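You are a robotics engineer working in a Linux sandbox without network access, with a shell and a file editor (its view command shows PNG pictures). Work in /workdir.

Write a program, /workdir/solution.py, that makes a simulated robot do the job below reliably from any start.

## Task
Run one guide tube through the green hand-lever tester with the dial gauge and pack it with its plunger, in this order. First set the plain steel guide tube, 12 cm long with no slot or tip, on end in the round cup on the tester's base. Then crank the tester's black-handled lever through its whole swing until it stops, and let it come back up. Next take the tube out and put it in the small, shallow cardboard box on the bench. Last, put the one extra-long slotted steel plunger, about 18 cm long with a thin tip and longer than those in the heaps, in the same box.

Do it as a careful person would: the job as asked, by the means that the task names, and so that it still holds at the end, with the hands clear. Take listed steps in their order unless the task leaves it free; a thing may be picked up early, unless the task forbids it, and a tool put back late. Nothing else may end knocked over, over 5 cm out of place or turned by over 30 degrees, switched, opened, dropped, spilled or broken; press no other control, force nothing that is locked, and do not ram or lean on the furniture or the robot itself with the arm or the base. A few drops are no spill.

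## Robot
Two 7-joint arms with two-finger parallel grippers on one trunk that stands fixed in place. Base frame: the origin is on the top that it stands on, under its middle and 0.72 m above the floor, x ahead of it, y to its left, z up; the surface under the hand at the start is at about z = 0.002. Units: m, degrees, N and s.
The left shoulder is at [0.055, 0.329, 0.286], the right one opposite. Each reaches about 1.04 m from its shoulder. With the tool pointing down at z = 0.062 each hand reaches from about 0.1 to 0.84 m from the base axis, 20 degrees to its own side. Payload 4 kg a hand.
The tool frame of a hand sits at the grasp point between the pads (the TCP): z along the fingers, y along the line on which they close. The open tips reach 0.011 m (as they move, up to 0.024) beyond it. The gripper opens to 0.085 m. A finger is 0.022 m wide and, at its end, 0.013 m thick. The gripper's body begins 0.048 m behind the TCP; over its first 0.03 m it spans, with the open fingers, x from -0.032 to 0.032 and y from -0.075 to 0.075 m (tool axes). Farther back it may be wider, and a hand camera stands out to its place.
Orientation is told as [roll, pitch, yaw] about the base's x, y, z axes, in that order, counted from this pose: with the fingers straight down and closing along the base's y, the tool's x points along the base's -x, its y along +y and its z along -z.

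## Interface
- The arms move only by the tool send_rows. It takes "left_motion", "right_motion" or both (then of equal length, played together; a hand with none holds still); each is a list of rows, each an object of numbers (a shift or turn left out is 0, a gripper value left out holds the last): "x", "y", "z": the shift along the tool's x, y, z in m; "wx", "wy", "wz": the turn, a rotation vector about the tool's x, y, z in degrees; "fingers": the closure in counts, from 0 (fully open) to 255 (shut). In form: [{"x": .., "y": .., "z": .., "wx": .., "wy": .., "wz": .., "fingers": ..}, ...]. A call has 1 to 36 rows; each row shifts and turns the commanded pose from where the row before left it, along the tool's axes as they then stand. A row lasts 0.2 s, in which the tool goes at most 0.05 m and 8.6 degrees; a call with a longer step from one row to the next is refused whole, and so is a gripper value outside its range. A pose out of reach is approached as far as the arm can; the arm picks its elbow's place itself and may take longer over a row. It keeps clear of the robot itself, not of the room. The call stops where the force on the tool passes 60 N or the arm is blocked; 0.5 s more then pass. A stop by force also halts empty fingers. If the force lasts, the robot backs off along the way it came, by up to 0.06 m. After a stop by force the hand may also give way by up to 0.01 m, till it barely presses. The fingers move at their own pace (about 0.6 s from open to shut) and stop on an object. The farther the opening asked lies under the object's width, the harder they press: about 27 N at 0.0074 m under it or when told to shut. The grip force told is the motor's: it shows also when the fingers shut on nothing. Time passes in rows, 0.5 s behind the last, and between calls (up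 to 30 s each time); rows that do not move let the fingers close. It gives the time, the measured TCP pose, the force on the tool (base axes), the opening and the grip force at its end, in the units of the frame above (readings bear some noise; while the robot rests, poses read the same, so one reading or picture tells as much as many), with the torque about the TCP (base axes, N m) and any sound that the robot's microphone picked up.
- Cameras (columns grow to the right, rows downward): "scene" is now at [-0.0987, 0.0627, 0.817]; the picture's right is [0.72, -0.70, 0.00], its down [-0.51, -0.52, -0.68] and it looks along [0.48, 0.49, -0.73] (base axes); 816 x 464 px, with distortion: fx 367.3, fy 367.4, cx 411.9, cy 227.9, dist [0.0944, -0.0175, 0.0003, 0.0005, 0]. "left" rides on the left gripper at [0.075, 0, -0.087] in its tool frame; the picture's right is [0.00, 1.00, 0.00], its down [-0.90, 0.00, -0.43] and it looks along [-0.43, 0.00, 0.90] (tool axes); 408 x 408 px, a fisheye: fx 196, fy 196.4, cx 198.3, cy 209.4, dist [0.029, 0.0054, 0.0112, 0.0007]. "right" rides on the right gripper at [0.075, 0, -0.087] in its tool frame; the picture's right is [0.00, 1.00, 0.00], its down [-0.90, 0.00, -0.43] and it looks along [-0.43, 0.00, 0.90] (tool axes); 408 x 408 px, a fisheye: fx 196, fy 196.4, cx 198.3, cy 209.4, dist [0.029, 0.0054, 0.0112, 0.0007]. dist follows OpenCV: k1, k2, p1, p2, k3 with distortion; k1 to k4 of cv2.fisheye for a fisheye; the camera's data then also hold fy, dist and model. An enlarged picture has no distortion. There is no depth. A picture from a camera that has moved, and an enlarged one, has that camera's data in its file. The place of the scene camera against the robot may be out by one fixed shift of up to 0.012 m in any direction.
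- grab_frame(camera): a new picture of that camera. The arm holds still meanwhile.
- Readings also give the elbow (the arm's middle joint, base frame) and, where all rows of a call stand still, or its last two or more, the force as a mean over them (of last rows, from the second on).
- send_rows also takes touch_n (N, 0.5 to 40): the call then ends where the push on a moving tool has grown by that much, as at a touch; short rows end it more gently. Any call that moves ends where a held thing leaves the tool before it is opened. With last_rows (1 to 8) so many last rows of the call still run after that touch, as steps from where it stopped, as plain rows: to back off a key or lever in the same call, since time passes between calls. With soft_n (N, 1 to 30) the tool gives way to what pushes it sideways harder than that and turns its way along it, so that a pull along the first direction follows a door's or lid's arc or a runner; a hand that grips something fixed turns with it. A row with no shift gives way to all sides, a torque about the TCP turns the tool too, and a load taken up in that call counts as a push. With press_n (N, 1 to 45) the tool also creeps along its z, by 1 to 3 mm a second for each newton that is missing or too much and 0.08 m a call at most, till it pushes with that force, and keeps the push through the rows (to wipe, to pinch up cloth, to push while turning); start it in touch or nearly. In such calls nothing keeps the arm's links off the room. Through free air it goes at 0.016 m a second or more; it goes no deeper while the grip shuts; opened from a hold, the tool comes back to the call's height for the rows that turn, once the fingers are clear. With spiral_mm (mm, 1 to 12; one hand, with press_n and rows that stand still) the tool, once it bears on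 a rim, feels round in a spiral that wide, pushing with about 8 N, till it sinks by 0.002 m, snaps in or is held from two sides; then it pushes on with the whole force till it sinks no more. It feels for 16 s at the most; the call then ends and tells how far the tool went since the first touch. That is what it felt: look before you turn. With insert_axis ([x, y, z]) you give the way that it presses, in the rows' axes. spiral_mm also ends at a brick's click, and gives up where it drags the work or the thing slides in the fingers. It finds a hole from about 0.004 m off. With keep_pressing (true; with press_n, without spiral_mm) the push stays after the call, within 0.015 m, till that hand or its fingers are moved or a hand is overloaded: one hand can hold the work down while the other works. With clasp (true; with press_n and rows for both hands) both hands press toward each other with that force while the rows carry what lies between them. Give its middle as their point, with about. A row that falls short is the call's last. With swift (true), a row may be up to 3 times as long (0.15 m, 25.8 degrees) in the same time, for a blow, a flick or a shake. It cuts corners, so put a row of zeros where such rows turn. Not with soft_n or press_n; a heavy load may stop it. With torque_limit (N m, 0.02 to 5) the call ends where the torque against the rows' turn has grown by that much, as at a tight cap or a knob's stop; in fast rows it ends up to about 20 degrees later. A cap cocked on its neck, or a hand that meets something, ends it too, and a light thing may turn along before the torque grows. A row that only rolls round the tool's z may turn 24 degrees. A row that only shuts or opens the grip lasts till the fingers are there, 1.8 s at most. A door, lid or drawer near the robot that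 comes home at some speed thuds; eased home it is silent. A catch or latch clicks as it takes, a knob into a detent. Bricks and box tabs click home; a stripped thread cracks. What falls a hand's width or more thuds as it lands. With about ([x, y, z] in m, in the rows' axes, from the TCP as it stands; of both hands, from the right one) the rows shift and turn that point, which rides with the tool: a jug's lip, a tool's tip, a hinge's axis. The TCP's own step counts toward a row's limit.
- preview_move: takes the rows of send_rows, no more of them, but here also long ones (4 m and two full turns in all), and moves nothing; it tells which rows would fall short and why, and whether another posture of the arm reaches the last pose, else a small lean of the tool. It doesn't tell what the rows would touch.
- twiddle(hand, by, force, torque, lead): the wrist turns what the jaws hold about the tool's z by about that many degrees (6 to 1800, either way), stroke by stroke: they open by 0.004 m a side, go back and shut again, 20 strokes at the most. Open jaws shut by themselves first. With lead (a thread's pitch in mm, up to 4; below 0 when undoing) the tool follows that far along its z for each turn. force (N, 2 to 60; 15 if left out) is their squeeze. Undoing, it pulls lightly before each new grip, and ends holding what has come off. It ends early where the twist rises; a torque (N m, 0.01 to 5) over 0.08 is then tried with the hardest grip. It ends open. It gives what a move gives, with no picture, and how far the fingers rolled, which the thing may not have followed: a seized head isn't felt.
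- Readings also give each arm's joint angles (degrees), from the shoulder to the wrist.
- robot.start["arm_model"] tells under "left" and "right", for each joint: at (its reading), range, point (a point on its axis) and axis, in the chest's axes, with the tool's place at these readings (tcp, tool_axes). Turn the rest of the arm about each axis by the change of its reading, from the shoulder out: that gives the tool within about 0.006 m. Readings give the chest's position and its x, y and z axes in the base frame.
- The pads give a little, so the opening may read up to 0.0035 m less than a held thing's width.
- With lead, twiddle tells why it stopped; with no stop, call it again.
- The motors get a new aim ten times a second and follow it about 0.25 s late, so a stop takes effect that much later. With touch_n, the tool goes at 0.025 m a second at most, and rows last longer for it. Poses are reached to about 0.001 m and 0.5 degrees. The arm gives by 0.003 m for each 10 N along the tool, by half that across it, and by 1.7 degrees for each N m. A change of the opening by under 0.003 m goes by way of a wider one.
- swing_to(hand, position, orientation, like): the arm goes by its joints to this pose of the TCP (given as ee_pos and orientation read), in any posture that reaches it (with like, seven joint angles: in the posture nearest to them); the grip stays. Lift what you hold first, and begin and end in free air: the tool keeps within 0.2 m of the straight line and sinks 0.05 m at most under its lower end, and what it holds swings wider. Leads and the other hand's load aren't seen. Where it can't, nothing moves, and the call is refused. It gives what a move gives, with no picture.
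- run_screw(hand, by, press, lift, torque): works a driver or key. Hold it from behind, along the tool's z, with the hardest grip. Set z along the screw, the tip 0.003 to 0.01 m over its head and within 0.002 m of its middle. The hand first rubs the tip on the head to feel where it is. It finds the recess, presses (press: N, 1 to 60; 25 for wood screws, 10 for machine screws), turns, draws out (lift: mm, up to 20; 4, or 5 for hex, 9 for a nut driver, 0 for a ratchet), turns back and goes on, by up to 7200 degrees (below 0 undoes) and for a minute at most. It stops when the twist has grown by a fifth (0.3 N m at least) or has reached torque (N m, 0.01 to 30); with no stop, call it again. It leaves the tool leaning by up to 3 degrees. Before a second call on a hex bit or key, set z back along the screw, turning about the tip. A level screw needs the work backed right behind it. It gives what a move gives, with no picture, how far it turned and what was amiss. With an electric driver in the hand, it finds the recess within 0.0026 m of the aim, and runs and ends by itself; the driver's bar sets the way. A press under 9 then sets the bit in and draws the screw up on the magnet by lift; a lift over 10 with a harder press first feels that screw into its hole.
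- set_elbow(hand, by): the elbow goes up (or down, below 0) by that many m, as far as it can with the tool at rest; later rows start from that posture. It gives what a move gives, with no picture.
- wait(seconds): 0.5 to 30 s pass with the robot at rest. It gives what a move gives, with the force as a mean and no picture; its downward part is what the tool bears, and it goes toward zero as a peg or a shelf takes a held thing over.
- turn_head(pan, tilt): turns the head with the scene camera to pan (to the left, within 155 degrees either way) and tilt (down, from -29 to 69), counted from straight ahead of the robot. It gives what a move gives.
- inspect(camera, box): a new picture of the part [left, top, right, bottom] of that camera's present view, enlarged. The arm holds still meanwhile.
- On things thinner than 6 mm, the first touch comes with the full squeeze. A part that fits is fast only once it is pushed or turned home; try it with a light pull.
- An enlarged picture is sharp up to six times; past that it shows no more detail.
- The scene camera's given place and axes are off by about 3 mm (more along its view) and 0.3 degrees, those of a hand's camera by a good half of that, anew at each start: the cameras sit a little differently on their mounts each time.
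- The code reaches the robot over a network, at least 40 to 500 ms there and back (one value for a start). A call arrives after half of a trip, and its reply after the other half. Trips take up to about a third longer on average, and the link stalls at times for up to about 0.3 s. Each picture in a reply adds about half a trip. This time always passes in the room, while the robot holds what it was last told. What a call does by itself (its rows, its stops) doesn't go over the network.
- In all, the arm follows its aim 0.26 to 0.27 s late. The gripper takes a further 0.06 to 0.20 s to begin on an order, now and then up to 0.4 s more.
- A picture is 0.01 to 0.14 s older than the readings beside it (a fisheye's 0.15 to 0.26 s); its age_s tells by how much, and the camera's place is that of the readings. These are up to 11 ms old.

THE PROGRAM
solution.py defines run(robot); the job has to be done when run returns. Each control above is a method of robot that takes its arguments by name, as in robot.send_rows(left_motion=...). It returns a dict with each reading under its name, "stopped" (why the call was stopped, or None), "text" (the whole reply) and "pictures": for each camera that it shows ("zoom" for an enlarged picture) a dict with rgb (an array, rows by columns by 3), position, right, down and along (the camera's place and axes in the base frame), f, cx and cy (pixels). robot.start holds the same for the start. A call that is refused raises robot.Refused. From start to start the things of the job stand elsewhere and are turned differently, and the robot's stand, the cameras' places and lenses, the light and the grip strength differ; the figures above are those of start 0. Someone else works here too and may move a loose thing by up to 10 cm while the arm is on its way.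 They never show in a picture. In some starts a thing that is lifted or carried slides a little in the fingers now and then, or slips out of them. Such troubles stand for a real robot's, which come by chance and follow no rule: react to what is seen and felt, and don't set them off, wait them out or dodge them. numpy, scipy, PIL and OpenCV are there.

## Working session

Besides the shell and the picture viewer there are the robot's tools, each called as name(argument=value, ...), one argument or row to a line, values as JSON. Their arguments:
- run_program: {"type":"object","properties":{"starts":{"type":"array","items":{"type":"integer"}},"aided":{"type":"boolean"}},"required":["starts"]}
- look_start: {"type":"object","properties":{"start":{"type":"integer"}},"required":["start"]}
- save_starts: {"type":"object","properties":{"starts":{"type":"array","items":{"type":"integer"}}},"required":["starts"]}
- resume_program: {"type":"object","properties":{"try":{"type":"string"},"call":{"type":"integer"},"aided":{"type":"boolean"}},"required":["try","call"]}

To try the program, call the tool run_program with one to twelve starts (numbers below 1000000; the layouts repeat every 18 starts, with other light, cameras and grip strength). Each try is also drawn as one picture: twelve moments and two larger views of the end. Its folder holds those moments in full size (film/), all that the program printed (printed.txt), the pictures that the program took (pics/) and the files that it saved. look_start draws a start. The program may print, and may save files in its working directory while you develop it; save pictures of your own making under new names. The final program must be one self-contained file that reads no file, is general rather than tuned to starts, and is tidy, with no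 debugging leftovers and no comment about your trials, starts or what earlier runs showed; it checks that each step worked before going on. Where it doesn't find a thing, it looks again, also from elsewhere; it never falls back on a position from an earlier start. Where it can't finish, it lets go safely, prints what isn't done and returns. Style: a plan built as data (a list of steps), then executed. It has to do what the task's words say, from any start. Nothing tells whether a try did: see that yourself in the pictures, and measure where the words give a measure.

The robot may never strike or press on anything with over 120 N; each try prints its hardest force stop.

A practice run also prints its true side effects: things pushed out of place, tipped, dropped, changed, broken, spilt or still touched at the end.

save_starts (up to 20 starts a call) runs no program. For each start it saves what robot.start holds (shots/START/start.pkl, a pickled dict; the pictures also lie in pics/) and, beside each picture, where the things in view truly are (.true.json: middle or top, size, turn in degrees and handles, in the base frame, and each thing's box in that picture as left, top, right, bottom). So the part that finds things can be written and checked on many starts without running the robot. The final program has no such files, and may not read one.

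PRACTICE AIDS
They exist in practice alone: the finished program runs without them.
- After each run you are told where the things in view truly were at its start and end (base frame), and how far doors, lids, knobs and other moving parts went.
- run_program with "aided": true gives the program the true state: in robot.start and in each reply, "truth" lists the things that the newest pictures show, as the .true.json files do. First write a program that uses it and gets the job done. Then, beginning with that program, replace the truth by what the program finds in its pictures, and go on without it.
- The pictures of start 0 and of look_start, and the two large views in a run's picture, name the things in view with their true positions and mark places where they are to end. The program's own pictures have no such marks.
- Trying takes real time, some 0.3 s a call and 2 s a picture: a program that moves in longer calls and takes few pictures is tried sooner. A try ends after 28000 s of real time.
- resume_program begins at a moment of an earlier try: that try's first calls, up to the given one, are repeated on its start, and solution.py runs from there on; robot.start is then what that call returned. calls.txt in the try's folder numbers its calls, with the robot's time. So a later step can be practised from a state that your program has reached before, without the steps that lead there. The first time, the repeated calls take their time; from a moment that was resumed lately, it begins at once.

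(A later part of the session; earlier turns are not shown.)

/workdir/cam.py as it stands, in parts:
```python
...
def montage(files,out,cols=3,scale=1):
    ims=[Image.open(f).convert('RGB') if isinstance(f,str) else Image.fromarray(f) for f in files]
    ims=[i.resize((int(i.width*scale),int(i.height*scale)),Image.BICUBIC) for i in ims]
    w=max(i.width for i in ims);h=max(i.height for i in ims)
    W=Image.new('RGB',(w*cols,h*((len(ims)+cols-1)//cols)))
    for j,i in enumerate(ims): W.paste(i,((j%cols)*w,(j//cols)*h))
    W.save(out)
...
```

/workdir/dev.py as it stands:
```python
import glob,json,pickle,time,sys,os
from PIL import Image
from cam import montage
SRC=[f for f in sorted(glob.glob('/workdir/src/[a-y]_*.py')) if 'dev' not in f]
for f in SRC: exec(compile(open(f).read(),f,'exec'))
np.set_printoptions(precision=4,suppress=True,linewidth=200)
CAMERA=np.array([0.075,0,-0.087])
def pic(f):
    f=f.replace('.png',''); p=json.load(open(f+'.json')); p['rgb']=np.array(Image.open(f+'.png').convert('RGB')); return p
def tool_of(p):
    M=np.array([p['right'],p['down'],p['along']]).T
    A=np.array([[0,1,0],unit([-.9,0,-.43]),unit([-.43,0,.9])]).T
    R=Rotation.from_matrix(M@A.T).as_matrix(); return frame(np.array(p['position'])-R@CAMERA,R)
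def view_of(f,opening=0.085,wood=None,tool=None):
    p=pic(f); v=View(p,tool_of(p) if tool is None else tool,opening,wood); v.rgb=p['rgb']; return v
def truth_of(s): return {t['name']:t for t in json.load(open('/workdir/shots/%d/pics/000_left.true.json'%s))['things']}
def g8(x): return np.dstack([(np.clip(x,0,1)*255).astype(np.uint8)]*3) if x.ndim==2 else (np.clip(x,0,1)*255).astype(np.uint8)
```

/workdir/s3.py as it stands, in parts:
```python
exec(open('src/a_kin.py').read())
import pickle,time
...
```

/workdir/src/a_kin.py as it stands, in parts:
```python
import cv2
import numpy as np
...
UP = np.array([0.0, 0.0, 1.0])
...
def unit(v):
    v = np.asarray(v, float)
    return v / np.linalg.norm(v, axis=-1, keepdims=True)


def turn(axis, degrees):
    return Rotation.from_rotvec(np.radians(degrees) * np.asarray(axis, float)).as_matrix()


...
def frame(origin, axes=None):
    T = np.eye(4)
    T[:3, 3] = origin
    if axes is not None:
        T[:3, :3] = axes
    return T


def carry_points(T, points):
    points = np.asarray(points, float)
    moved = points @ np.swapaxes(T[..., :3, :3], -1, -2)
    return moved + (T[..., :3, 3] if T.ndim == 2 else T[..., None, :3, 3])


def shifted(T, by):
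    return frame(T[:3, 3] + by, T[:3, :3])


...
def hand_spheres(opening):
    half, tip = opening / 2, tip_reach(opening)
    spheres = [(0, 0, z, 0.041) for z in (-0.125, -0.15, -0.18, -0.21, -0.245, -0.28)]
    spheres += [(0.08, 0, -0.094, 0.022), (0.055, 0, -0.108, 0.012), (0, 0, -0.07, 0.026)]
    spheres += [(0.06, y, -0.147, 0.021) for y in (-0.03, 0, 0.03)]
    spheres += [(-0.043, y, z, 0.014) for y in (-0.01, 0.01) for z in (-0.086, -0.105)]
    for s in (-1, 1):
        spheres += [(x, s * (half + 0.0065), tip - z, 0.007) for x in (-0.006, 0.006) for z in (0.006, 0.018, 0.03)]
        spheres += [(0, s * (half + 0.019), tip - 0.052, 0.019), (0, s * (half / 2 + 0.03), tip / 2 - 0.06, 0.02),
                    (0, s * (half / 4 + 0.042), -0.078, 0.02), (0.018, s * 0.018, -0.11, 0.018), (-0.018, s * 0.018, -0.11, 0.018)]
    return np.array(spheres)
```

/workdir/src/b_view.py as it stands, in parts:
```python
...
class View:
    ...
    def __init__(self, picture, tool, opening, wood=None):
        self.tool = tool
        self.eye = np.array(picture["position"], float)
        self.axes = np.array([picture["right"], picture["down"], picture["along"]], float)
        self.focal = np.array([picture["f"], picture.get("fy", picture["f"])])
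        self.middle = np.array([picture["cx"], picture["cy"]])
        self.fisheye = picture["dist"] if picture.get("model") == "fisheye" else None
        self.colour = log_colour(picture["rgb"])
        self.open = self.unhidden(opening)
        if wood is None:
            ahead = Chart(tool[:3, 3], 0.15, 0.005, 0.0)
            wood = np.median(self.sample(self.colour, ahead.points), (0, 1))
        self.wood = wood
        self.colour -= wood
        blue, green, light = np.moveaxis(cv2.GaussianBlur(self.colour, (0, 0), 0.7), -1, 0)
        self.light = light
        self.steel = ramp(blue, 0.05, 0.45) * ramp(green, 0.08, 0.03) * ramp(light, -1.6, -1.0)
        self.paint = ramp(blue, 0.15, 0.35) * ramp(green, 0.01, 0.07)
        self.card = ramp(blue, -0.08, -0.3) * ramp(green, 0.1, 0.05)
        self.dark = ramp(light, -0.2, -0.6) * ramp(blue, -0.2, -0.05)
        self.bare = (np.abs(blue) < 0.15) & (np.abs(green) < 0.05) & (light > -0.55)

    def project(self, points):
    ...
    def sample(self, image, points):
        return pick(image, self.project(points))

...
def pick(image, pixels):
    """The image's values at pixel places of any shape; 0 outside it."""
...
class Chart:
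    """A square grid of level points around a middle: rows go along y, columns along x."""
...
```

View /workdir/pics/m.png

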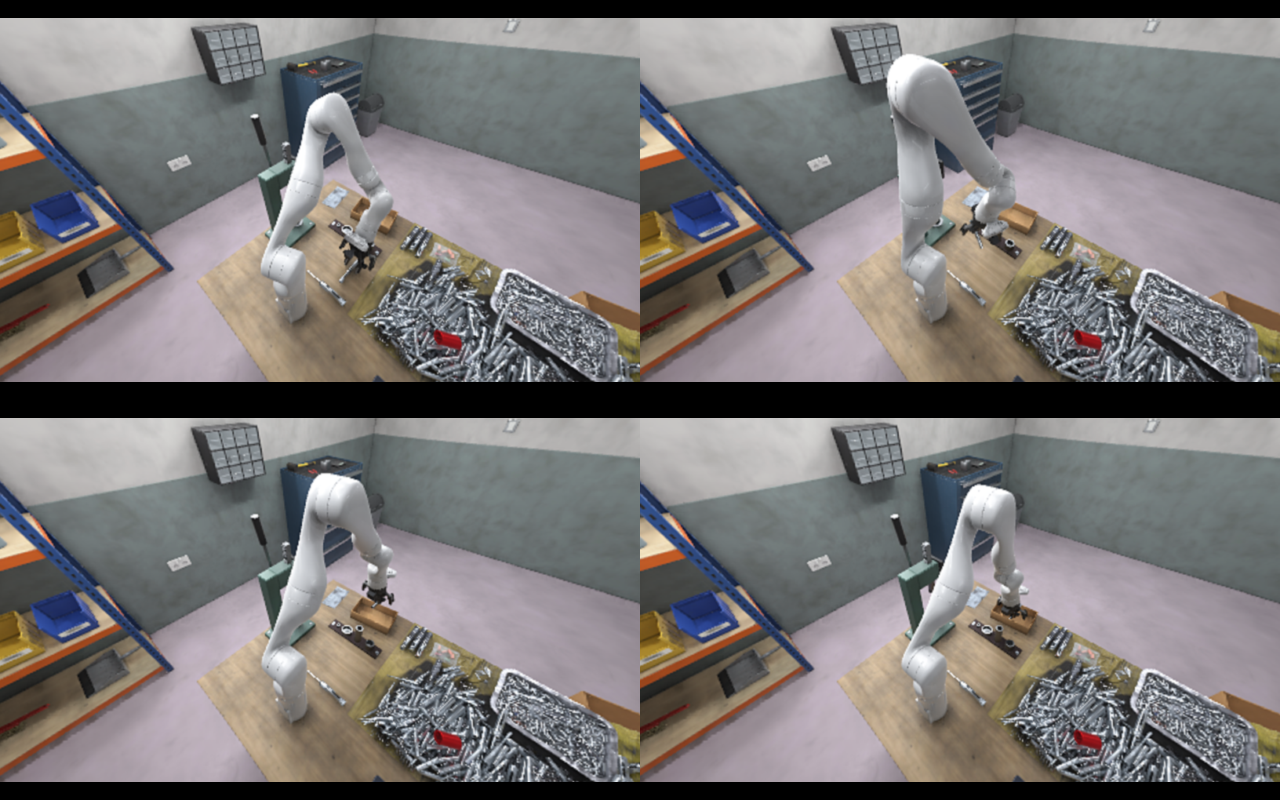

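```bash
cd /workdir; python3 - <<'E'
s=open('src/a_kin.py').read()
old=s[s.index("        spheres += [(0, s * (half + 0.019)"):s.index("    return np.array(spheres)")]
new='''        spheres += [(0, s * (half + 0.019), tip - 0.052, 0.019), (0, s * (half / 2 + 0.03), tip / 2 - 0.06, 0.02),
                    (0, s * (half / 7 + 0.06), -0.044 - half / 3, 0.014), (0, s * (half / 5 + 0.048), -0.074, 0.02)]
        spheres += [(x, s * 0.018, -0.11, 0.018) for x in (-0.018, 0.018)]
'''
open('src/a_kin.py','w').write(s.replace(old,new))
E
cat > src/c_find.py <<'E'


def outside(x, y, low, high):
    """How far points lie outside a rectangle; below 0 inside it."""
    return np.max([low[0] - x, x - high[0], low[1] - y, y - high[1]], 0)


def contrast(inside, around, strictness=1.0):
    return (inside / inside.sum() - strictness * around / around.sum()).astype(np.float32)


def search(view, feature, chart, pattern, reach, turns, allowed=True):
    """The level frame in the chart at which the weakest part of a pattern answers best, and that answer."""
    seen = view.sample(feature * view.open, chart.points)
    grid = Chart((0, 0), reach, chart.step, 0.0).points
    best, place = -np.inf, None
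    for degrees in turns:
        x, y, _ = np.moveaxis(grid @ turn(UP, degrees), -1, 0)
        answer = np.min([cv2.filter2D(seen, -1, part, borderType=cv2.BORDER_CONSTANT) for part in pattern(x, y)], 0)
        answer = np.where(allowed, answer, -1)
        at = np.unravel_index(answer.argmax(), answer.shape)
        if answer[at] > best:
            best, place = answer[at], frame(chart.points[at] * [1, 1, 0], turn(UP, degrees))
    return place, best


def fit(view, feature, outline, guess, spread, blurs, either_way=False):
    """Moves a thing from a guessed frame until its outline lies on the picture's edges.

    spread gives the doubt along and about the thing's axes (m, degrees). Returns the frame and, for each piece
    of the outline, how much the feature drops across it."""
    random = np.random.default_rng(0)
    spread = np.array(spread, float)
    layers = feature.reshape(*feature.shape[:2], -1)

    def frames(changes):
        T = np.tile(np.eye(4), (len(changes), 1, 1))
        T[:, :3, 3] = (changes * spread)[:, :3]
        T[:, :3, :3] = Rotation.from_rotvec((changes * spread)[:, 3:], degrees=True).as_matrix()
        return guess @ T

    def drops(changes):
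        T = frames(changes)
        pixels = view.project(carry_points(T, points.reshape(-1, 3)))
        slope = pick(across, pixels) * normals[:, :1] + pick(down, pixels) * normals[:, 1:]
        drop = -slope.reshape(len(T), *points.shape[:2], -1).mean(2)
        return np.linalg.norm(drop, axis=-1) if either_way else drop[..., 0]

    mean, scatter = np.zeros(6), np.eye(6)
    for blur in blurs:
        smooth = cv2.GaussianBlur(layers, (0, 0), blur).reshape(layers.shape)
        weight = 2.5 * blur * cv2.erode(view.open, np.ones((int(2 * blur) + 1,) * 2))[..., None]
        down, across = (slope * weight for slope in np.gradient(smooth, axis=(0, 1)))
        place = frames(mean[None])[0]
        points, outward = outline(carry_points(np.linalg.inv(place), view.eye))
        ends = view.project(carry_points(place, np.stack([points, points + 1e-3 * outward]).reshape(2, -1, 3)))
        normals = unit(ends[1] - ends[0])
        scatter = scatter + 0.02 * np.eye(6)
        for _ in range(8):
            changes = random.multivariate_normal(mean, scatter, 200)
            merit = drops(changes).mean(1) - 0.002 * (changes**2).sum(1)
            chosen = changes[np.argsort(-merit)[:25]]
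            scatter = 0.3 * scatter + 0.7 * (chosen - mean).T @ (chosen - mean) / len(chosen)
            mean = chosen.mean(0)
    return frames(mean[None])[0], drops(mean[None])[0]


PIECE = np.linspace(-0.8, 0.8, 10)[:, None]


def cuboid_outline(low, high):
    """The four level edges of an upright cuboid that part it from the bench, as seen from an eye."""
    low, high = np.array(low), np.array(high)

    def outline(eye):
        points, outward = [], []
        for axis, sign in ((0, 1), (0, -1), (1, 1), (1, -1)):
            out, along = sign * np.eye(3)[axis], np.eye(3)[1 - axis]
            edge = (low + high) / 2 + (out + PIECE * along) * (high - low) / 2
            edge[:, 2] = low[2] if (eye - edge[0]) @ out > 0 else high[2]
            points.append(edge)
            outward.append(np.tile(out, (len(PIECE), 1)))
        return np.array(points), np.array(outward)
    return outline


def cuboid_pattern(low, high, slack):
    def pattern(x, y):
        out = outside(x, y, low, high)
        return [contrast(out < 0, (out > slack) & (out < slack + 0.015))]
    return pattern


def rod_outline(rod):
    """Pieces of a rod's outline: its two ends first, then both sides stretch by stretch."""
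    def outline(eye):
        far = np.hypot(eye[1], eye[2])
        toward = eye * [0, 1, 1] / far
        along = np.eye(3)[0]
        side = np.cross(along, toward)
        points, outward = [], []
        for sign, end, radius in ((-1, rod.parts[0][0], rod.parts[0][2]), (1, rod.parts[-1][1], rod.parts[-1][2])):
            facing = -np.sign(sign * (eye[0] - end))
            points.append(end * along + radius * (PIECE * side + facing * np.sqrt(1 - PIECE**2) * toward))
            outward.append(np.tile(sign * along, (len(PIECE), 1)))
        for first, last, radius in rod.parts:
            cuts = np.linspace(first, last, round((last - first) / 0.03) + 1)
            for a, b in zip(cuts, cuts[1:]):
                for sign in (-1, 1):
                    out = radius / far * toward + sign * np.sqrt(1 - (radius / far) ** 2) * side
                    points.append((a + b + PIECE * (b - a)) / 2 * along + radius * out)
                    outward.append(np.tile(out, (len(PIECE), 1)))
        return np.array(points), np.array(outward)
    return outline


def rod_pattern(rod):
    def pattern(x, y):
        outs = [outside(x, y, (first, -radius), (last, radius)) for first, last, radius in rod.parts]
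        gap = np.min(outs, 0)
        return [0.007 / min(radius, 0.007) * contrast(out < 0, (gap > 0.004) & (out < 0.014), 2.0)
                for out, (_, _, radius) in zip(outs, rod.parts)]
    return pattern


def rim_outline(eye):
    """The outer and the inner edge of the cup's bright rim."""
    angle = np.linspace(0, 2 * np.pi, 40, endpoint=False).reshape(4, -1)
    out = np.dstack([np.cos(angle), np.sin(angle), 0 * angle])
    return np.vstack([CUP_OUTER * out, CUP_INNER * out]) + CUP_RIM * UP, np.vstack([out, -out])


def tester_pattern(x, y):
    out, off = outside(x, y, *PLATE), np.hypot(x, y)
    return [contrast((out < 0) & (off > 0.035), (out > 0.008) & (out < 0.025)),
            contrast((out < 0) & (off > 0.035) & (off < 0.05), off < 0.025)]
E
cat > src/a_0.py <<'E'
E
rm src/a_0.py; cat > src/b_things.py <<'E'


Rod = namedtuple("Rod", "name parts balance")
"""parts: cylinders (from, to, radius) along the rod's x; balance: the x at which it is gripped."""
TUBE = Rod("guide tube", ((-0.059, 0.059, 0.007),), -0.008)
PLUNGER = Rod("long plunger", ((-0.0925, 0.0225, 0.01), (0.0225, 0.0925, 0.0035)), -0.028)

BOX = (-0.095, -0.06, 0.0), (0.095, 0.06, 0.048)
STRIP = (-0.1265, -0.028, 0.0), (0.1265, 0.028, 0.012)

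# The tester's frame lies on the bench under the cup; its x points away from the column.
PLATE = (-0.128, -0.065, 0.0), (0.058, 0.065, 0.022)
CUP_FLOOR, CUP_RIM, CUP_INNER, CUP_OUTER = 0.039, 0.063, 0.014, 0.019
E
sed -i 's/^import cv2$/from collections import namedtuple\n\nimport cv2/' src/a_kin.py
cat > t3.py <<'E'
from dev import *
def yaw(T): return np.degrees(np.arctan2(T[1,0],T[0,0]))
def wrap(a,p): return (a+p/2)%p-p/2
for s in range(18):
    t0=time.time()
    v=view_of('shots/%d/pics/000_left'%s); T=truth_of(s); cup=np.array(T["tester's cup"]['top'])
    mid=(0.42,0.36)
    p,a=search(v,v.paint,Chart(mid,.42,.005,.022),tester_pattern,.18,range(0,360,6))
    p,d=fit(v,v.paint,cuboid_outline(*PLATE),p,(.006,.006,0,0,0,3),(3,1.5,1))
    out='%2d T %.2f %s %4.1f'%(s,a,((p[:2,3]-cup[:2])*1e3).round(1),yaw(p))
    p,a=search(v,v.dark,Chart(mid,.42,.004,.01),cuboid_pattern(*STRIP,.006),.16,range(0,180,5))
    p,d=fit(v,v.dark,cuboid_outline(*STRIP),p,(.006,.004,0,0,0,3),(2,1))
    out+=' S %.2f %s %4.1f'%(a,((p[:2,3]-cup[:2])*1e3).round(),wrap(yaw(p)-90,180))
    p,a=search(v,v.card,Chart(mid,.42,.005,.03),cuboid_pattern(*BOX,.015),.16,range(0,180,6))
    p,d=fit(v,v.card,cuboid_outline(*BOX),p,(.008,.008,0,0,0,5),(3,1.5,1))
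    b=T['pack box']
    out+=' B %.2f %s %4.1f %.2f'%(a,((p[:2,3]-b['top'][:2])*1e3).round(1),wrap(yaw(p)-b['yaw'],180),d.min())
    allowed=True
    for rod,y0,n in ((PLUNGER,90,360),(TUBE,0,180)):
        ch=Chart(mid,.42,.003,rod.parts[0][2])
        p,a=search(v,v.steel,ch,rod_pattern(rod),.115,range(0,n,5),allowed)
        p,d=fit(v,v.steel,rod_outline(rod),shifted(p,UP*rod.parts[0][2]),(.004,.003,0,0,0,3),(2,1))
        allowed=np.linalg.norm(ch.points-p[:3,3]+.03*p[:3,0],axis=-1)>.03
        out+=' %s %.2f %s %4.1f'%(rod.name[0],a,((p[:2,3]-T[rod.name]['centre'][:2])*1e3).round(1),wrap(yaw(p)-y0,n))
    print(out,'%.1fs'%(time.time()-t0))
E
python3 t3.py
```

```text
 0 T 0.75 [-1.8 -3.1]  0.0 S 0.69 [-148.   81.] 30.6 B 0.79 [-1.  -4.7]  0.1 0.36 l 0.59 [ 0.5 -3.4]  0.2 g 0.66 [-0.  -2.4]  0.5 5.6s
 1 T 0.61 [-1.8 -7.3] -0.9 S 0.72 [-100.   45.]  2.8 B 0.74 [-5.7 -8.9] -1.2 0.10 l 0.59 [ 0.5 -3.7] -0.1 g 0.64 [-0.7 -3.5] -0.6 5.5s
 2 T 0.66 [-0.6 -4.3]  0.5 S 0.71 [-110.   34.] 20.4 B 0.72 [-2.  -5.1]  2.3 0.15 l 0.60 [ 1.2 -4.2] -0.3 g 0.69 [ 1.6 -3.2] -0.2 5.4s
 3 T 0.77 [-7.6 -1.8]  0.3 S 0.78 [-145.   89.] 25.1 B 0.80 [-10.6  -1.6] -1.8 0.20 l 0.60 [-4.2 -2.6] -0.1 g 0.58 [-4.4 -1.4]  0.9 5.4s
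 4 T 0.77 [-6.2 -2.7]  0.2 S 0.73 [ 119. -249.] -0.2 B 0.82 [-6.1 -3.9] -0.2 0.34 l 0.61 [-4.2 -2.9] -0.2 g 0.62 [-4.5 -2.4] -0.1 5.6s
 5 T 0.70 [-3.3 -3.7] -0.3 S 0.78 [-118.   93.] 13.0 B 0.81 [-4.7 -4.4] -1.3 0.21 l 0.50 [ 0.3 -1.8]  0.1 g 0.54 [-0.9 -1. ] -0.2 5.9s
 6 T 0.72 [-1.  -2.1] -0.4 S 0.79 [-139.   90.] 24.7 B 0.80 [-1.  -5.2] -0.9 0.29 l 0.54 [-1.1 -1.6] -0.1 g 0.54 [-1.7 -2.1]  0.4 5.5s
 7 T 0.75 [-5.3 -2.9]  0.1 S 0.74 [ 122. -247.] -0.0 B 0.80 [-5.3 -2.7] -1.2 0.46 l 0.53 [-2.2 -3.1]  0.0 g 0.50 [-2.3 -2.4] -0.1 5.7s
 8 T 0.71 [-4.7 -1.5]  0.2 S 0.77 [-143.   89.] 24.9 B 0.75 [-8.9 -4.1]  0.4 0.01 l 0.56 [-1.6 -2. ] -0.1 g 0.58 [-2.3 -1.1]  0.3 5.6s
 9 T 0.78 [-2.4 -0.1] -0.1 S 0.72 [ 124. -246.] -0.2 B 0.79 [-1.2  0.1]  0.5 0.28 l 0.60 [ 0.5 -0.3]  0.6 g 0.63 [-0.4  0.1] -0.1 5.4s
10 T 0.71 [-4.3 -2. ]  0.2 S 0.69 [ 122. -249.]  0.5 B 0.83 [-2.6 -2.7]  2.1 0.39 l 0.52 [-1.4 -3.1] -0.6 g 0.56 [-2.  -2.1]  0.4 5.4s
11 T 0.70 [-1.4 -0.1] -0.2 S 0.76 [-139.   90.] 24.5 B 0.80 [-1.7 -4.6] -0.4 0.27 l 0.56 [-1.3 -1.2] -0.4 g 0.57 [-1.5 -0.8] -0.3 5.6s
12 T 0.70 [-2.1 -2.2] -0.4 S 0.78 [-137.   88.] 24.3 B 0.81 [-4.4 -2.4]  0.3 0.43 l 0.58 [-0.6 -1.1] -0.2 g 0.60 [-1.2 -0.3] -0.0 5.6s
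13 T 0.71 [-4.8  0.9]  0.2 S 0.75 [-120.   97.] 13.5 B 0.79 [-3.  -0.7]  1.9 0.39 l 0.52 [-2.1  0.7] -0.1 g 0.50 [-2.3  0.6]  0.3 5.3s
14 T 0.67 [-4.8 -1.3]  0.0 S 0.69 [-114.   36.] 19.9 B 0.76 [-4.5 -0.3] -0.7 0.15 l 0.63 [-2.7 -0.2] -0.5 g 0.68 [-2.8 -0.9] -0.6 5.6s
15 T 0.76 [-3.4 -3.3] -0.1 S 0.76 [-119.   96.] 13.1 B 0.82 [-4.2 -1.7]  1.3 0.42 l 0.58 [-1.3 -2.2]  0.6 g 0.56 [-1.4 -1.8]  0.3 5.7s
16 T 0.75 [-6.4 -1.7] -0.2 S 0.77 [-144.   88.] 25.1 B 0.81 [-7.2 -5.4] -0.0 0.30 l 0.61 [-4.8 -2.8] -0.6 g 0.67 [-4.6 -2.5]  0.9 5.6s
17 T 0.75 [-6.6 -1.7] -0.1 S 0.74 [ 119. -248.]  0.1 B 0.82 [-8.3 -3.4]  0.1 0.29 l 0.54 [-4.8 -2.5] -0.6 g 0.57 [-4.5 -1.7]  0.4 5.4s
```

```bash
cd /workdir; sed -i 's/self.middle = np.array(\[picture\["cx"\], picture\["cy"\]\])/self.middle = np.array([picture["cx"], picture["cy"]]) - 0.5/' src/b_view.py
cat > t4.py <<'E'
from dev import *
def sides(v,feat,outline,T,span=.008):
    pts,out=outline(carry_points(np.linalg.inv(T),v.eye)); t=np.arange(-span,span,.0001)
    R=[]
    for p,o in zip(pts,out):
        P=carry_points(T,(p[None]+t[:,None,None]*o[None]).reshape(-1,3)).reshape(len(t),-1,3)
        ok=v.sample(v.open,P).min(0)>.99
        if ok.sum()<3: R.append(np.nan); continue
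        pr=v.sample(feat,P)[:,ok].mean(1); g=-np.gradient(cv2.GaussianBlur(pr[:,None],(0,0),5)[:,0])
        R.append(t[g.argmax()]*1e3)
    return np.array(R),pts[:,0,2]
np.set_printoptions(precision=1)
A={}
for s in (0,2,4,5,6,7,8,9,10,11,12):
    F=sorted(glob.glob('runs/006_start%d/pics/*_left.png'%s)); T=truth_of(s); cup=np.array(T["tester's cup"]['top'])*[1,1,0]
    w=view_of(F[0]).wood; b=T['pack box']; B=frame(np.array(b['top'])*[1,1,0],turn(UP,b['yaw']))
    for k,o in ((0,.085),(1,.085),(8,.06),(17,.02)):
        v=view_of(F[k],o,w); r,z=sides(v,np.clip(v.colour[...,0],0,.5),cuboid_outline(*PLATE),frame(cup)); A.setdefault(('plate',k),[]).append(r); A['z','plate',k]=[z*1e3]
    for k,o in ((0,.085),(1,.085)):
        v=view_of(F[k],o,w); r,z=sides(v,-v.light,cuboid_outline(*STRIP),frame(cup+[.123,-.2465,0],turn(UP,90))); A.setdefault(('strip',k),[]).append(r)
    for k,o in ((1,.085),(11,.014),(13,.03)):
        v=view_of(F[k],o,w); r,z=sides(v,v.card,cuboid_outline(*BOX),B); A.setdefault(('box',k),[]).append(r)
    Z=sorted(glob.glob('runs/006_start%d/pics/*_zoom.png'%s))
    for k in (3,4):
        v=view_of(Z[k],.014,w,tool_of(pic(F[4+k])))
        p,d=fit(v,v.light,rim_outline,frame(cup),(.003,.003,.003,0,0,0),(3,1.5,1))
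        r,z=sides(v,v.light,rim_outline,p,.002); A.setdefault(('cup',k),[]).append(np.r_[(p[:3,3]-cup)*1e3,r,d*10])
for k,a in A.items():
    print(k,np.nanmedian(a,0),np.nanstd(a,0))
print(np.array(A['cup',4]))
E
python3 t4.py 2>&1 | grep -v Warn
```

```text
('plate', 0) [1.2 3.7 2.  1.1] [1.7 1.7 2.  1.2]
('z', 'plate', 0) [22. 22. 22.  0.] [0. 0. 0. 0.]
('plate', 1) [ 1.4  3.6 -1.4 -0.2] [1.3 1.2 2.3 2.1]
('z', 'plate', 1) [ 0. 22. 22.  0.] [0. 0. 0. 0.]
('plate', 8) [-3.4 -1.1  3.9  3.3] [1.2 3.8 3.  1.9]
('z', 'plate', 8) [ 0. 22. 22.  0.] [0. 0. 0. 0.]
('plate', 17) [0.6 0.1 1.5 0.6] [1.2 2.4 3.3 2.1]
('z', 'plate', 17) [ 0. 22. 22.  0.] [0. 0. 0. 0.]
('strip', 0) [ 3.6  0.2 -3.2 -2.3] [1.4 1.3 1.5 1.4]
('strip', 1) [ 2.7  1.2 -3.  -0.6] [1.6 1.5 1.  2.1]
('box', 1) [-4.5 -1.2 -2.8 -0.9] [2.  2.2 1.7 1.6]
('box', 11) [-0.9 -0.5 -2.6  1.9] [1.5 1.5 1.3 2.4]
('box', 13) [-1.5 -1.7 -2.4 -0.4] [2.1 2.1 2.1 3. ]
('cup', 3) [ 1.6 -2.6  0.4  0.   0.8  0.1  1.2 -0.2  1.1 -0.1  0.2  4.5  4.6  3.5  1.2  7.5  3.3  4.6  9.1] [1.  1.3 0.9 0.1 0.1 0.1 0.1 0.1 0.  0.1 0.1 0.3 0.5 0.5 0.3 0.3 0.5 0.5 0.7]
('cup', 4) [ 1.9 -3.1  0.2  0.2  0.9  0.3  1.2  0.1  1.1  0.2  0.7  3.6  1.6  2.9  0.7  7.2  1.   5.1  6.5] [1.  1.1 0.9 0.1 0.1 0.1 0.  0.2 0.1 0.2 0.1 0.4 0.2 0.3 0.3 0.5 0.4 0.7 1. ]
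[[ 0.3 -1.7  1.3  0.4  0.9  0.4  1.1  0.3  1.1  0.4  0.9  2.9  1.5  2.3  0.7  6.2  0.8  3.6  4.5]
 [ 1.9 -1.6  1.5  0.   1.   0.3  1.1  0.1  0.9  0.1  0.8  3.6  1.5  2.7  1.2  7.5  1.5  5.2  6.1]
 [ 1.9 -3.9 -0.7  0.2  0.9  0.2  1.2 -0.1  1.1  0.1  0.7  3.6  1.6  2.8  0.6  6.8  0.9  4.2  6.7]
 [-0.3 -1.   0.7  0.2  0.9  0.3  1.2  0.1  1.1  0.3  0.7  3.9  1.9  3.3  1.   7.5  1.   5.8  6.7]
 [ 2.9 -3.1  0.2  0.1  0.9  0.3  1.2 -0.1  0.9  0.   0.5  3.9  1.8  3.1  0.9  7.7  1.2  5.1  7. ]
 [ 2.2 -3.  -0.6  0.3  0.9  0.3  1.2  0.   1.1  0.2  0.6  3.3  1.7  3.3  0.4  7.2  0.8  5.3  6.5]
 [ 0.6 -3.1 -0.8  0.3  0.9  0.4  1.2  0.3  1.1  0.4  0.8  2.9  1.5  2.9  0.5  6.6  0.6  4.5  4.3]
 [ 2.  -3.4  1.3  0.1  1.   0.3  1.2 -0.1  0.8  0.   0.5  3.5  1.3  2.9  0.7  6.5  1.1  4.3  7.4]
 [ 1.7 -3.9 -0.7  0.4  0.9  0.5  1.2  0.2  1.1  0.2  0.7  3.3  1.6  2.6  0.6  6.8  0.7  3.9  5.4]
 [ 2.4 -4.4  1.7  0.1  1.1  0.2  1.1 -0.2  0.9  0.   0.6  4.3  1.7  3.2  1.4  7.5  1.8  5.8  6.7]
 [ 0.8 -1.2  0.2  0.1  1.1  0.2  1.1  0.1  1.   0.4  0.7  4.   1.3  3.2  1.   7.2  1.4  5.3  5.7]]
```

```bash
cd /workdir; cat >> dev.py <<'E'
def overlay(v,T,outline,scale=2,col=(255,0,0),im=None):
    if im is None: im=cv2.resize(v.rgb,None,fx=scale,fy=scale,interpolation=cv2.INTER_CUBIC)
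    pts,_=outline(carry_points(np.linalg.inv(T),v.eye))
    for u in v.project(carry_points(T,pts.reshape(-1,3))): cv2.circle(im,tuple(np.round((u+.5)*scale-.5).astype(int).tolist()),1,col,-1)
    return im
def yaw(T): return np.degrees(np.arctan2(T[1,0],T[0,0]))
def wrap(a,p): return (a+p/2)%p-p/2
E
cat > t5.py <<'E'
from dev import *
I=[]
for s in (0,6):
    F=sorted(glob.glob('runs/006_start%d/pics/*_left.png'%s)); T=truth_of(s); cup=np.array(T["tester's cup"]['top'])*[1,1,0]
    w=view_of(F[0]).wood
    Z=sorted(glob.glob('runs/006_start%d/pics/*_zoom.png'%s))
    for k in (3,4):
        v=view_of(Z[k],.014,w,tool_of(pic(F[4+k])))
        p,d=fit(v,v.light,rim_outline,frame(cup),(.003,.003,.003,0,0,0),(3,1.5,1))
        im=overlay(v,p,rim_outline,4); c=(v.project(cup+UP*.055)*4).astype(int); I.append(im[max(0,c[1]-220):max(0,c[1]-220)+440,c[0]-240:c[0]+240])
montage(I,'pics/m.png',4)
E
python3 t5.py
```

```text
(no output)
```

View /workdir/pics/m.png

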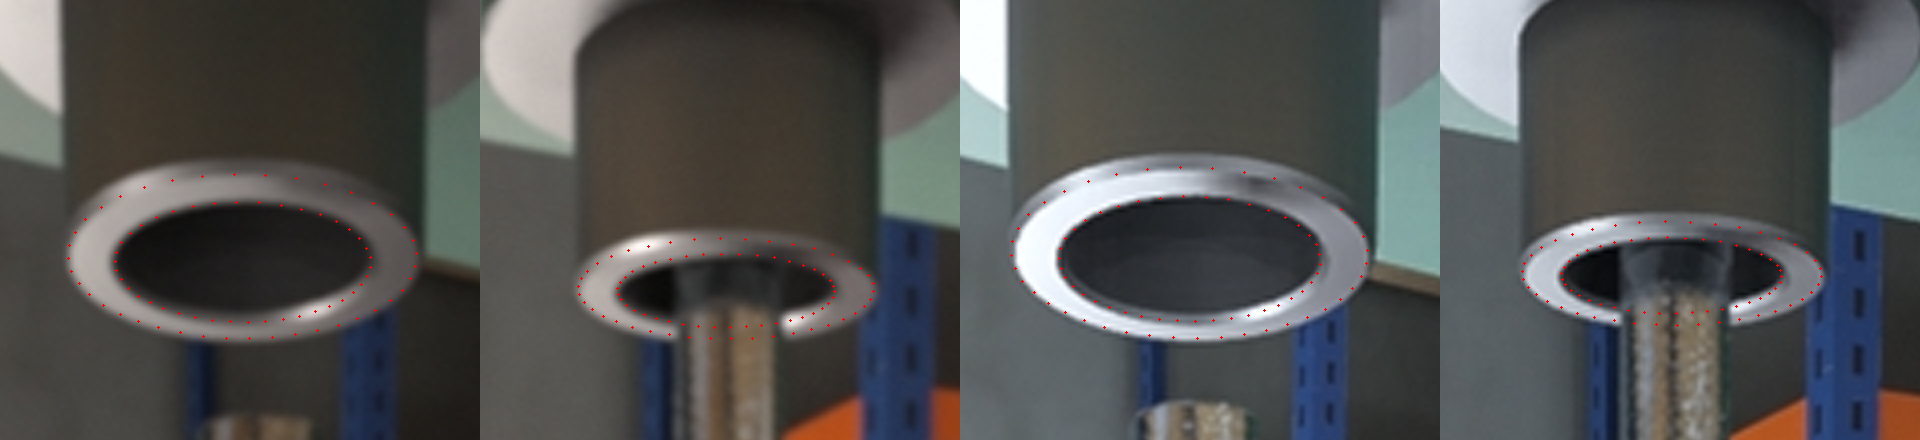

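```bash
cd /workdir; cat > t6.py <<'E'
from dev import *
np.set_printoptions(precision=1)
for s in (0,2,3,4,6,9,11):
    F=sorted(glob.glob('runs/006_start%d/pics/*_left.png'%s)); w=view_of(F[0]).wood
    Z=sorted(glob.glob('runs/006_start%d/pics/*_zoom.png'%s))
    print('start',s)
    for k,z in enumerate(Z):
        if k==4: continue
        n=int(z[-12:-9]); f=z[:-12]+'%03d_left'%(n-1)
        rod,tilt,c,o=(TUBE,20,(.0135,0,.027),.014) if k<9 else (PLUNGER,40,(.026,0,.046),.02)
        tool=tool_of(pic(f)); v=view_of(z,o,w,tool)
        hold=frame(c,turn((0,1,0),-tilt))
        out=''
        for feat,ew in ((v.colour*[1.5,3,1],True),(v.colour[...,0],False)):
            p,d=fit(v,feat.astype(np.float32),rod_outline(rod),tool@hold,(.003,.001,.002,0,3,.7),(2,1.2,0.8),ew)
            h=np.linalg.inv(tool)@p
            out+='  %s pitch %.1f yaw %.1f d %.2f ends %s'%(h[:3,3]*1e3,np.degrees(np.arcsin(h[2,0])),np.degrees(np.arcsin(h[1,0])),d.mean(),d[:2]*10)
        print(k,out)
E
python3 t6.py; grep -h "guide tube\|plunger" runs/006_start{3,6}/printed.txt | tr -s ' ' | cut -c1-90
```

```text
start 0
0   [12.4 -2.3 27.6] pitch 18.9 yaw -0.2 d 0.24 ends [2.  2.7]  [13.1  0.8 28.6] pitch 21.3 yaw -0.3 d 0.10 ends [1.4 1.7]
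1   [12.2 -0.7 27.8] pitch 19.3 yaw 1.4 d 0.20 ends [1.5 2.6]  [12.4  1.3 27. ] pitch 18.9 yaw 0.1 d 0.06 ends [0.1 1.1]
2   [11.9  2.  25.2] pitch 14.3 yaw 1.1 d 0.22 ends [1.1 1.6]  [ 9.   0.1 26.6] pitch 23.2 yaw -0.6 d 0.03 ends [0.  0.1]
3   [23.   2.  27.7] pitch 20.6 yaw 0.3 d 0.27 ends [0.1 3.2]  [19.4 -0.8 27.3] pitch 17.9 yaw -0.0 d 0.07 ends [-0.   0.4]
5   [11.8  1.8 28.4] pitch 18.0 yaw 1.1 d 0.23 ends [1.2 2. ]  [10.6 -0.3 25.7] pitch 20.5 yaw 0.0 d 0.03 ends [ 0. -0.]
6   [13.2  1.1 31.2] pitch 25.0 yaw -0.0 d 0.21 ends [3.  2.4]  [11.6 -0.5 28.7] pitch 19.0 yaw 0.3 d 0.06 ends [0.2 1. ]
7   [13.2 -0.2 31.1] pitch 24.5 yaw 1.3 d 0.27 ends [3.8 2.7]  [12.6 -0.2 30. ] pitch 22.4 yaw 1.0 d 0.12 ends [0.6 1.7]
8   [14.6 -0.7 34. ] pitch 19.6 yaw 1.9 d 0.25 ends [1.9 3.9]  [14.6 -1.  32.7] pitch 18.3 yaw 1.9 d 0.12 ends [0.5 2.3]
9   [26.4 -0.6 48.4] pitch 42.1 yaw 0.6 d 0.17 ends [0.  1.6]  [24.5 -1.3 46.6] pitch 40.4 yaw 0.0 d 0.07 ends [-0.   0.9]
10   [22.9  0.6 49.8] pitch 42.1 yaw -0.5 d 0.18 ends [0.  1.2]  [23.7  1.6 46.4] pitch 42.7 yaw 0.0 d 0.07 ends [-0.   0.6]
11   [23.6  1.6 49. ] pitch 42.4 yaw 0.4 d 0.21 ends [0. 1.]  [23.7 -1.2 46.5] pitch 42.9 yaw 0.0 d 0.07 ends [-0.   0.9]
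start 2
0   [12.1 -0.7 29.1] pitch 24.0 yaw -0.9 d 0.27 ends [3.  3.2]  [11.7  0.2 27.5] pitch 21.0 yaw -0.0 d 0.11 ends [1.6 1.9]
1   [11.3 -1.  27. ] pitch 19.7 yaw 0.3 d 0.35 ends [2.4 2.9]  [11.1  0.6 26. ] pitch 19.4 yaw -0.2 d 0.07 ends [0.1 1.4]
2   [11.1  1.  27.9] pitch 20.5 yaw 1.5 d 0.30 ends [1.8 1.9]  [ 9.2 -0.6 26. ] pitch 22.4 yaw -0.6 d 0.03 ends [-0.   0.1]
3   [20.3  3.2 30.2] pitch 19.8 yaw 0.2 d 0.32 ends [1.2 3.8]  [18.  -0.7 30.8] pitch 19.2 yaw 0.6 d 0.09 ends [0.  0.7]
5   [18.2  1.5 26. ] pitch 19.7 yaw 1.0 d 0.27 ends [0.3 0.8]  [ 8.2 -0.4 26.6] pitch 23.7 yaw -0.5 d 0.05 ends [0.  0.1]
6   [13.1 -0.  30. ] pitch 26.7 yaw -0.2 d 0.24 ends [4.5 2.6]  [12.6 -0.8 29.7] pitch 25.8 yaw 0.5 d 0.08 ends [0.1 1.3]
7   [12.9 -1.2 29.2] pitch 24.5 yaw 0.6 d 0.34 ends [4.6 3.1]  [12.8 -1.3 29.1] pitch 24.4 yaw 0.5 d 0.19 ends [2.6 2. ]
8   [11.7  1.5 27.1] pitch 18.9 yaw 0.7 d 0.28 ends [3.4 2.6]  [12.1 -2.9 27.4] pitch 21.0 yaw -0.1 d 0.15 ends [1.7 1.8]
9   [26.  -1.7 49.6] pitch 41.8 yaw 0.2 d 0.22 ends [0. 2.]  [22.4 -0.9 48.6] pitch 38.6 yaw 0.6 d 0.09 ends [-0.   0.8]
10   [24.9 -0.6 53.2] pitch 32.4 yaw -0.4 d 0.29 ends [3.5 4. ]  [23.4  0.4 46.4] pitch 39.8 yaw -0.3 d 0.09 ends [-0.   1.1]
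11   [23.6 -0.5 50.9] pitch 39.9 yaw -0.6 d 0.28 ends [0.  2.3]  [25.6 -2.3 48. ] pitch 41.9 yaw -0.1 d 0.08 ends [-0.   1.1]
start 3
0   [10.7  1.4 27.7] pitch 28.0 yaw -1.2 d 0.24 ends [5.5 0.1]  [16.   1.6 27.9] pitch 20.1 yaw -0.4 d 0.10 ends [1.4 1.6]
1   [15.   1.2 28.5] pitch 20.0 yaw -0.9 d 0.26 ends [1.8 2.6]  [15. -0. 29.] pitch 19.4 yaw -0.9 d 0.06 ends [0.1 1.3]
2   [14.5  2.1 28. ] pitch 19.5 yaw 0.5 d 0.27 ends [1.9 1.9]  [11.9  0.3 26.6] pitch 19.6 yaw -1.1 d 0.03 ends [-0.   0.1]
3   [15.3  2.  28.5] pitch 21.6 yaw 1.3 d 0.32 ends [1.4 2. ]  [10.4 -0.2 22.9] pitch 18.2 yaw -0.3 d 0.07 ends [0.  0.1]
5   [13.4  2.3 32. ] pitch 18.6 yaw -0.1 d 0.28 ends [2.6 2. ]  [10.5 -0.3 25.4] pitch 20.3 yaw -0.5 d 0.04 ends [0.  0.2]
6   [12.1 -5.  26.4] pitch 20.3 yaw -0.4 d 0.13 ends [0.4 0.1]  [14.  -0.7 26.8] pitch 20.3 yaw 0.1 d 0.00 ends [0.1 0. ]
start 4
0   [14.6 -2.8 25.9] pitch 21.3 yaw -0.1 d 0.26 ends [2.3 2.8]  [15.   0.5 26.2] pitch 21.8 yaw -0.5 d 0.11 ends [1.5 1.8]
1   [14.6 -1.7 25.6] pitch 21.7 yaw 1.6 d 0.23 ends [1.4 3. ]  [15.4  0.  33.6] pitch 24.2 yaw -0.4 d 0.07 ends [0.  1.6]
2   [14.   1.6 24.1] pitch 17.6 yaw 1.1 d 0.28 ends [1.5 1.6]  [ 9.4  0.1 26.9] pitch 21.4 yaw -0.6 d 0.05 ends [0.  0.1]
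3   [23.8  1.8 24.7] pitch 19.6 yaw 0.3 d 0.34 ends [0.  3.4]  [10.4 -0.7 25.3] pitch 15.6 yaw -0.2 d 0.06 ends [0.4 0.2]
5   [17.1  1.2 30.1] pitch 22.7 yaw 0.7 d 0.26 ends [0.3 3.4]  [13.6 -0.6 26.3] pitch 18.3 yaw -0.4 d 0.03 ends [0.1 0.1]
6   [17.4  0.6 27.4] pitch 24.0 yaw -0.3 d 0.23 ends [3.5 3.1]  [16.6 -0.2 31.1] pitch 22.3 yaw 0.6 d 0.08 ends [0.  0.9]
7   [18.6 -0.3 30.2] pitch 20.8 yaw 1.5 d 0.36 ends [0.2 6.3]  [ 9.6 -0.3 30.8] pitch 18.8 yaw -0.2 d 0.14 ends [1.6 0. ]
8   [18.8  1.7 27.7] pitch 20.4 yaw -0.1 d 0.26 ends [1.9 4.8]  [19.3 -2.  28.2] pitch 21.3 yaw 1.0 d 0.14 ends [1.1 2.8]
9   [24.5 -0.5 47.9] pitch 38.0 yaw 0.4 d 0.21 ends [0.  1.6]  [22.7  0.3 49.5] pitch 36.1 yaw 0.6 d 0.08 ends [-0.   0.9]
10   [26.9  0.2 53.9] pitch 37.0 yaw -0.2 d 0.28 ends [2.7 1.3]  [26.   1.2 46.4] pitch 39.4 yaw 0.1 d 0.08 ends [-0.   0.7]
11   [28.2  0.5 48.6] pitch 41.2 yaw -0.5 d 0.22 ends [0.  2.1]  [26.2  0.9 46.8] pitch 39.6 yaw -0.2 d 0.08 ends [-0.  1.]
start 6
0   [14.3 -1.2 27. ] pitch 22.1 yaw 0.6 d 0.21 ends [2.4 2.9]  [15.3 -1.6 28.4] pitch 25.3 yaw 0.1 d 0.10 ends [1.2 1.9]
1   [13.4 -1.2 26. ] pitch 19.3 yaw -0.0 d 0.29 ends [1.7 2.9]  [13.7 -0.  27.1] pitch 19.5 yaw 0.4 d 0.06 ends [0.1 1.1]
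2   [15.4  1.3 26.5] pitch 22.9 yaw 0.8 d 0.26 ends [1.6 1.2]  [10.2 -0.8 27. ] pitch 20.2 yaw -0.7 d 0.04 ends [ 0.  -0.1]
3   [19.1  2.9 32.9] pitch 16.0 yaw -0.1 d 0.32 ends [0.5 4.4]  [10.5 -0.9 27.9] pitch 19.4 yaw -0.3 d 0.08 ends [ 0.3 -0.1]
5   [12.6  1.2 24.7] pitch 16.0 yaw 0.7 d 0.25 ends [2.  1.3]  [ 8.5 -1.  26.6] pitch 22.8 yaw -0.6 d 0.05 ends [0.  0.1]
6   [13.1 -1.2 28.9] pitch 23.0 yaw 0.4 d 0.25 ends [3.8 2.3]  [13.3 -1.1 30.6] pitch 24.2 yaw 0.1 d 0.08 ends [0.  1.1]
7   [13.7 -1.4 28.9] pitch 24.1 yaw 0.5 d 0.34 ends [ 1.9 12.8]  [ 9.1 -1.3 31.1] pitch 22.1 yaw -0.3 d 0.11 ends [ 1.4 -0. ]
8   [16.1 -1.2 33.6] pitch 22.9 yaw -0.0 d 0.27 ends [1.5 2.7]  [16.8  0.4 31.5] pitch 23.8 yaw -1.4 d 0.11 ends [0.1 1.5]
9   [25.4 -0.9 49.7] pitch 39.1 yaw 0.7 d 0.21 ends [0.  1.6]  [24.7 -1.4 49.6] pitch 38.3 yaw 0.2 d 0.07 ends [-0.   0.7]
10   [23.5 -0.2 53.7] pitch 36.9 yaw 0.3 d 0.25 ends [0.9 1.4]  [24.2  1.  45.3] pitch 38.5 yaw 0.4 d 0.07 ends [-0.   0.3]
11   [20.6  0.  52.2] pitch 45.1 yaw -0.2 d 0.22 ends [0. 1.]  [24.2 -1.9 47.8] pitch 39.0 yaw 0.0 d 0.06 ends [-0.   0.1]
start 9
0   [13.9 -2.6 26.6] pitch 20.7 yaw 0.1 d 0.27 ends [1.8 3. ]  [14.3  0.7 27. ] pitch 22.1 yaw -0.1 d 0.11 ends [1.5 1.9]
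1   [13.4 -0.2 25.9] pitch 19.2 yaw 0.6 d 0.28 ends [1.9 2.9]  [13.7 -1.  27.3] pitch 20.0 yaw -0.2 d 0.06 ends [0.1 1.3]
2   [13.6  3.4 32.1] pitch 20.0 yaw -0.2 d 0.23 ends [0.2 1.5]  [10.8  0.2 26.7] pitch 22.1 yaw -0.4 d 0.03 ends [0.  0.1]
3   [14.7  3.9 30.1] pitch 23.7 yaw 0.3 d 0.28 ends [0.9 1.4]  [11.3 -0.2 27.9] pitch 20.3 yaw 0.5 d 0.07 ends [0.4 0.2]
5   [10.8  1.8 24.4] pitch 14.3 yaw 1.1 d 0.28 ends [2.1 1.4]  [ 9.4 -0.2 27.1] pitch 21.7 yaw -0.7 d 0.05 ends [0.  0.1]
6   [12.4  0.2 30.2] pitch 25.5 yaw -0.6 d 0.24 ends [4.4 2.5]  [12.  -0.8 29.5] pitch 24.5 yaw -0.0 d 0.07 ends [0.2 1.1]
7   [14.9  0.  24.7] pitch 19.2 yaw -1.1 d 0.48 ends [ 2.2 10.1]  [14.8  0.8 24.4] pitch 18.1 yaw 0.1 d 0.12 ends [1.4 6.7]
8   [17.3  1.4 34.3] pitch 22.2 yaw -1.0 d 0.31 ends [ 0.9 10.7]  [14.7  1.5 29.4] pitch 21.7 yaw -1.1 d 0.12 ends [0.1 2.7]
9   [27.4 -0.  49.9] pitch 41.2 yaw 1.4 d 0.21 ends [0.  1.7]  [22.   0.1 49.7] pitch 36.1 yaw 0.3 d 0.09 ends [-0.  1.]
10   [25.2  1.  52.2] pitch 39.0 yaw 0.6 d 0.27 ends [0.3 1.9]  [23.   0.1 49.8] pitch 36.7 yaw 0.4 d 0.09 ends [-0.   0.9]
11   [26.9  1.1 49.2] pitch 40.9 yaw 0.5 d 0.23 ends [0. 2.]  [22.3  0.1 51.7] pitch 36.4 yaw 0.8 d 0.09 ends [-0.   1.1]
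start 11
0   [15.3  1.  27.3] pitch 26.1 yaw -0.0 d 0.25 ends [2.9 3.4]  [14.5  1.  26.6] pitch 23.5 yaw 0.1 d 0.13 ends [1.5 2.1]
1   [13.5  0.6 25.3] pitch 20.0 yaw -0.2 d 0.27 ends [1.8 3.6]  [14.5  0.7 33.3] pitch 24.7 yaw 0.0 d 0.08 ends [0.  1.5]
2   [13.7  1.5 24.7] pitch 20.0 yaw 0.9 d 0.29 ends [2.1 2.5]  [12.3  0.  26.8] pitch 19.8 yaw -0.5 d 0.04 ends [0.1 0.1]
3   [23.4  2.3 28.8] pitch 25.2 yaw 0.9 d 0.34 ends [0.4 3.6]  [18.8 -0.3 23.4] pitch 15.7 yaw 0.2 d 0.10 ends [0.  0.6]
 guide tube ([0.291, 0.26, 0.007], 90.0, 90) in tool [ 0.0825 -0.0755 0.3834]
 long plunger ([0.18, 0.293, 0.01], -90.0, 90) in tool [ 0.1935 -0.0425 0.3804]
 guide tube ([0.291, 0.261, 0.007], 90.0, 90) in tool [0.014 0.0002 0.0279]
 guide tube ([0.291, 0.261, 0.067], 91.0, 90) in tool [0.014 0. 0.0276]
 guide tube ([0.328, 0.361, 0.119], -118.0, 131) in tool [0.0133 0.0003 0.0283]
 guide tube ([0.352, 0.496, 0.139], -68.0, 178) in tool [ 0.0136 -0.0003 0.0292]
 guide tube ([0.307, 0.585, 0.14], -67.0, 178) in tool [ 0.0134 -0.0004 0.0281]
 guide tube ([0.31, 0.586, 0.11], -67.0, 177) in tool [ 0.0137 -0.0004 0.0288]
 guide tube ([0.31, 0.585, 0.098], -67.0, 177) in tool [ 0.0136 -0.0004 0.0288]
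 guide tube ([0.308, 0.589, 0.098], -67.0, 178) in tool [ 0.012 -0.0004 0.033 ]
 guide tube ([0.309, 0.587, 0.098], -67.0, 180) in tool [ 0.0127 -0.0003 0.0309]
 guide tube ([0.308, 0.587, 0.098], -67.0, 180) in tool [0.012 0.0003 0.0325]
 guide tube ([0.307, 0.588, 0.138], -67.0, 180) in tool [0.0124 0.0001 0.0325]
 guide tube ([0.348, 0.501, 0.14], -67.0, 180) in tool [ 0.0115 -0.0005 0.0329]
 guide tube ([0.33, 0.443, 0.007], 30.0, 90) in tool [0.0449 0.0428 0.1862]
 guide tube ([0.291, 0.26, 0.007], 90.0, 90) in tool [ 0.0822 -0.0752 0.3836]
 long plunger ([0.18, 0.293, 0.01], -90.0, 90) in tool [ 0.1932 -0.0422 0.3806]
 guide tube ([0.291, 0.261, 0.007], 90.0, 90) in tool [0.0131 0.0002 0.0278]
 guide tube ([0.291, 0.26, 0.066], 90.0, 90) in tool [ 0.0134 -0.0004 0.0279]
 guide tube ([0.328, 0.363, 0.12], -135.0, 130) in tool [0.0129 0.0003 0.0279]
 guide tube ([0.351, 0.493, 0.138], -82.0, 180) in tool [0.013 0.0001 0.0276]
 guide tube ([0.309, 0.584, 0.139], -82.0, 179) in tool [0.0137 0.0001 0.0279]
 guide tube ([0.309, 0.585, 0.11], -82.0, 179) in tool [ 0.0134 -0.0001 0.0278]
 guide tube ([0.309, 0.585, 0.098], -82.0, 179) in tool [0.0131 0.0001 0.0278]
 guide tube ([0.31, 0.586, 0.098], -82.0, 180) in tool [ 0.013 -0.0014 0.0283]
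 guide tube ([0.309, 0.585, 0.098], -82.0, 180) in tool [0.0123 0. 0.0281]
 guide tube ([0.308, 0.586, 0.139], -82.0, 180) in tool [0.0123 0.0001 0.0291]
 guide tube ([0.351, 0.495, 0.14], -74.0, 179) in tool [ 0.0116 -0.0002 0.029 ]
 guide tube ([0.411, 0.415, 0.169], -43.0, 130) in tool [0.0121 0.0002 0.0288]
 guide tube ([0.617, 0.339, 0.108], -92.0, 90) in tool [ 0.012 -0.0006 0.0287]
 guide tube ([0.598, 0.339, 0.042], -163.0, 75) in tool [ 0.0134 -0.0006 0.025 ]
 guide tube ([0.597, 0.339, 0.034], 170.0, 67) in tool [0.0134 0.0004 0.0226]
 guide tube ([0.596, 0.34, 0.033], 155.0, 68) in tool [ 0.013 -0.0011 0.0232]
 long plunger ([0.18, 0.292, 0.01], -178.0, 90) in tool [0.0258 0.0006 0.0463]
 long plunger ([0.18, 0.255, 0.056], -138.0, 90) in tool [0.0264 0.0003 0.0464]
 long plunger ([0.3, 0.292, 0.089], -77.0, 92) in tool [ 0.0243 -0.0002 0.0488]
 long plunger ([0.413, 0.337, 0.135], -88.0, 96) in tool [ 0.0212 -0. 0.0517]Traceback (most recent call last):
  File "/workdir/t6.py", line 11, in <module>
    tool=tool_of(pic(f)); v=view_of(z,o,w,tool)
                 ~~~^^^
  File "/workdir/dev.py", line 9, in pic
    f=f.replace('.png',''); p=json.load(open(f+'.json')); p['rgb']=np.array(Image.open(f+'.png').convert('RGB')); return p
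                                        ~~~~^^^^^^^^^^^
FileNotFoundError: [Errno 2] No such file or directory: 'runs/006_start11/pics/043_left.json'
```

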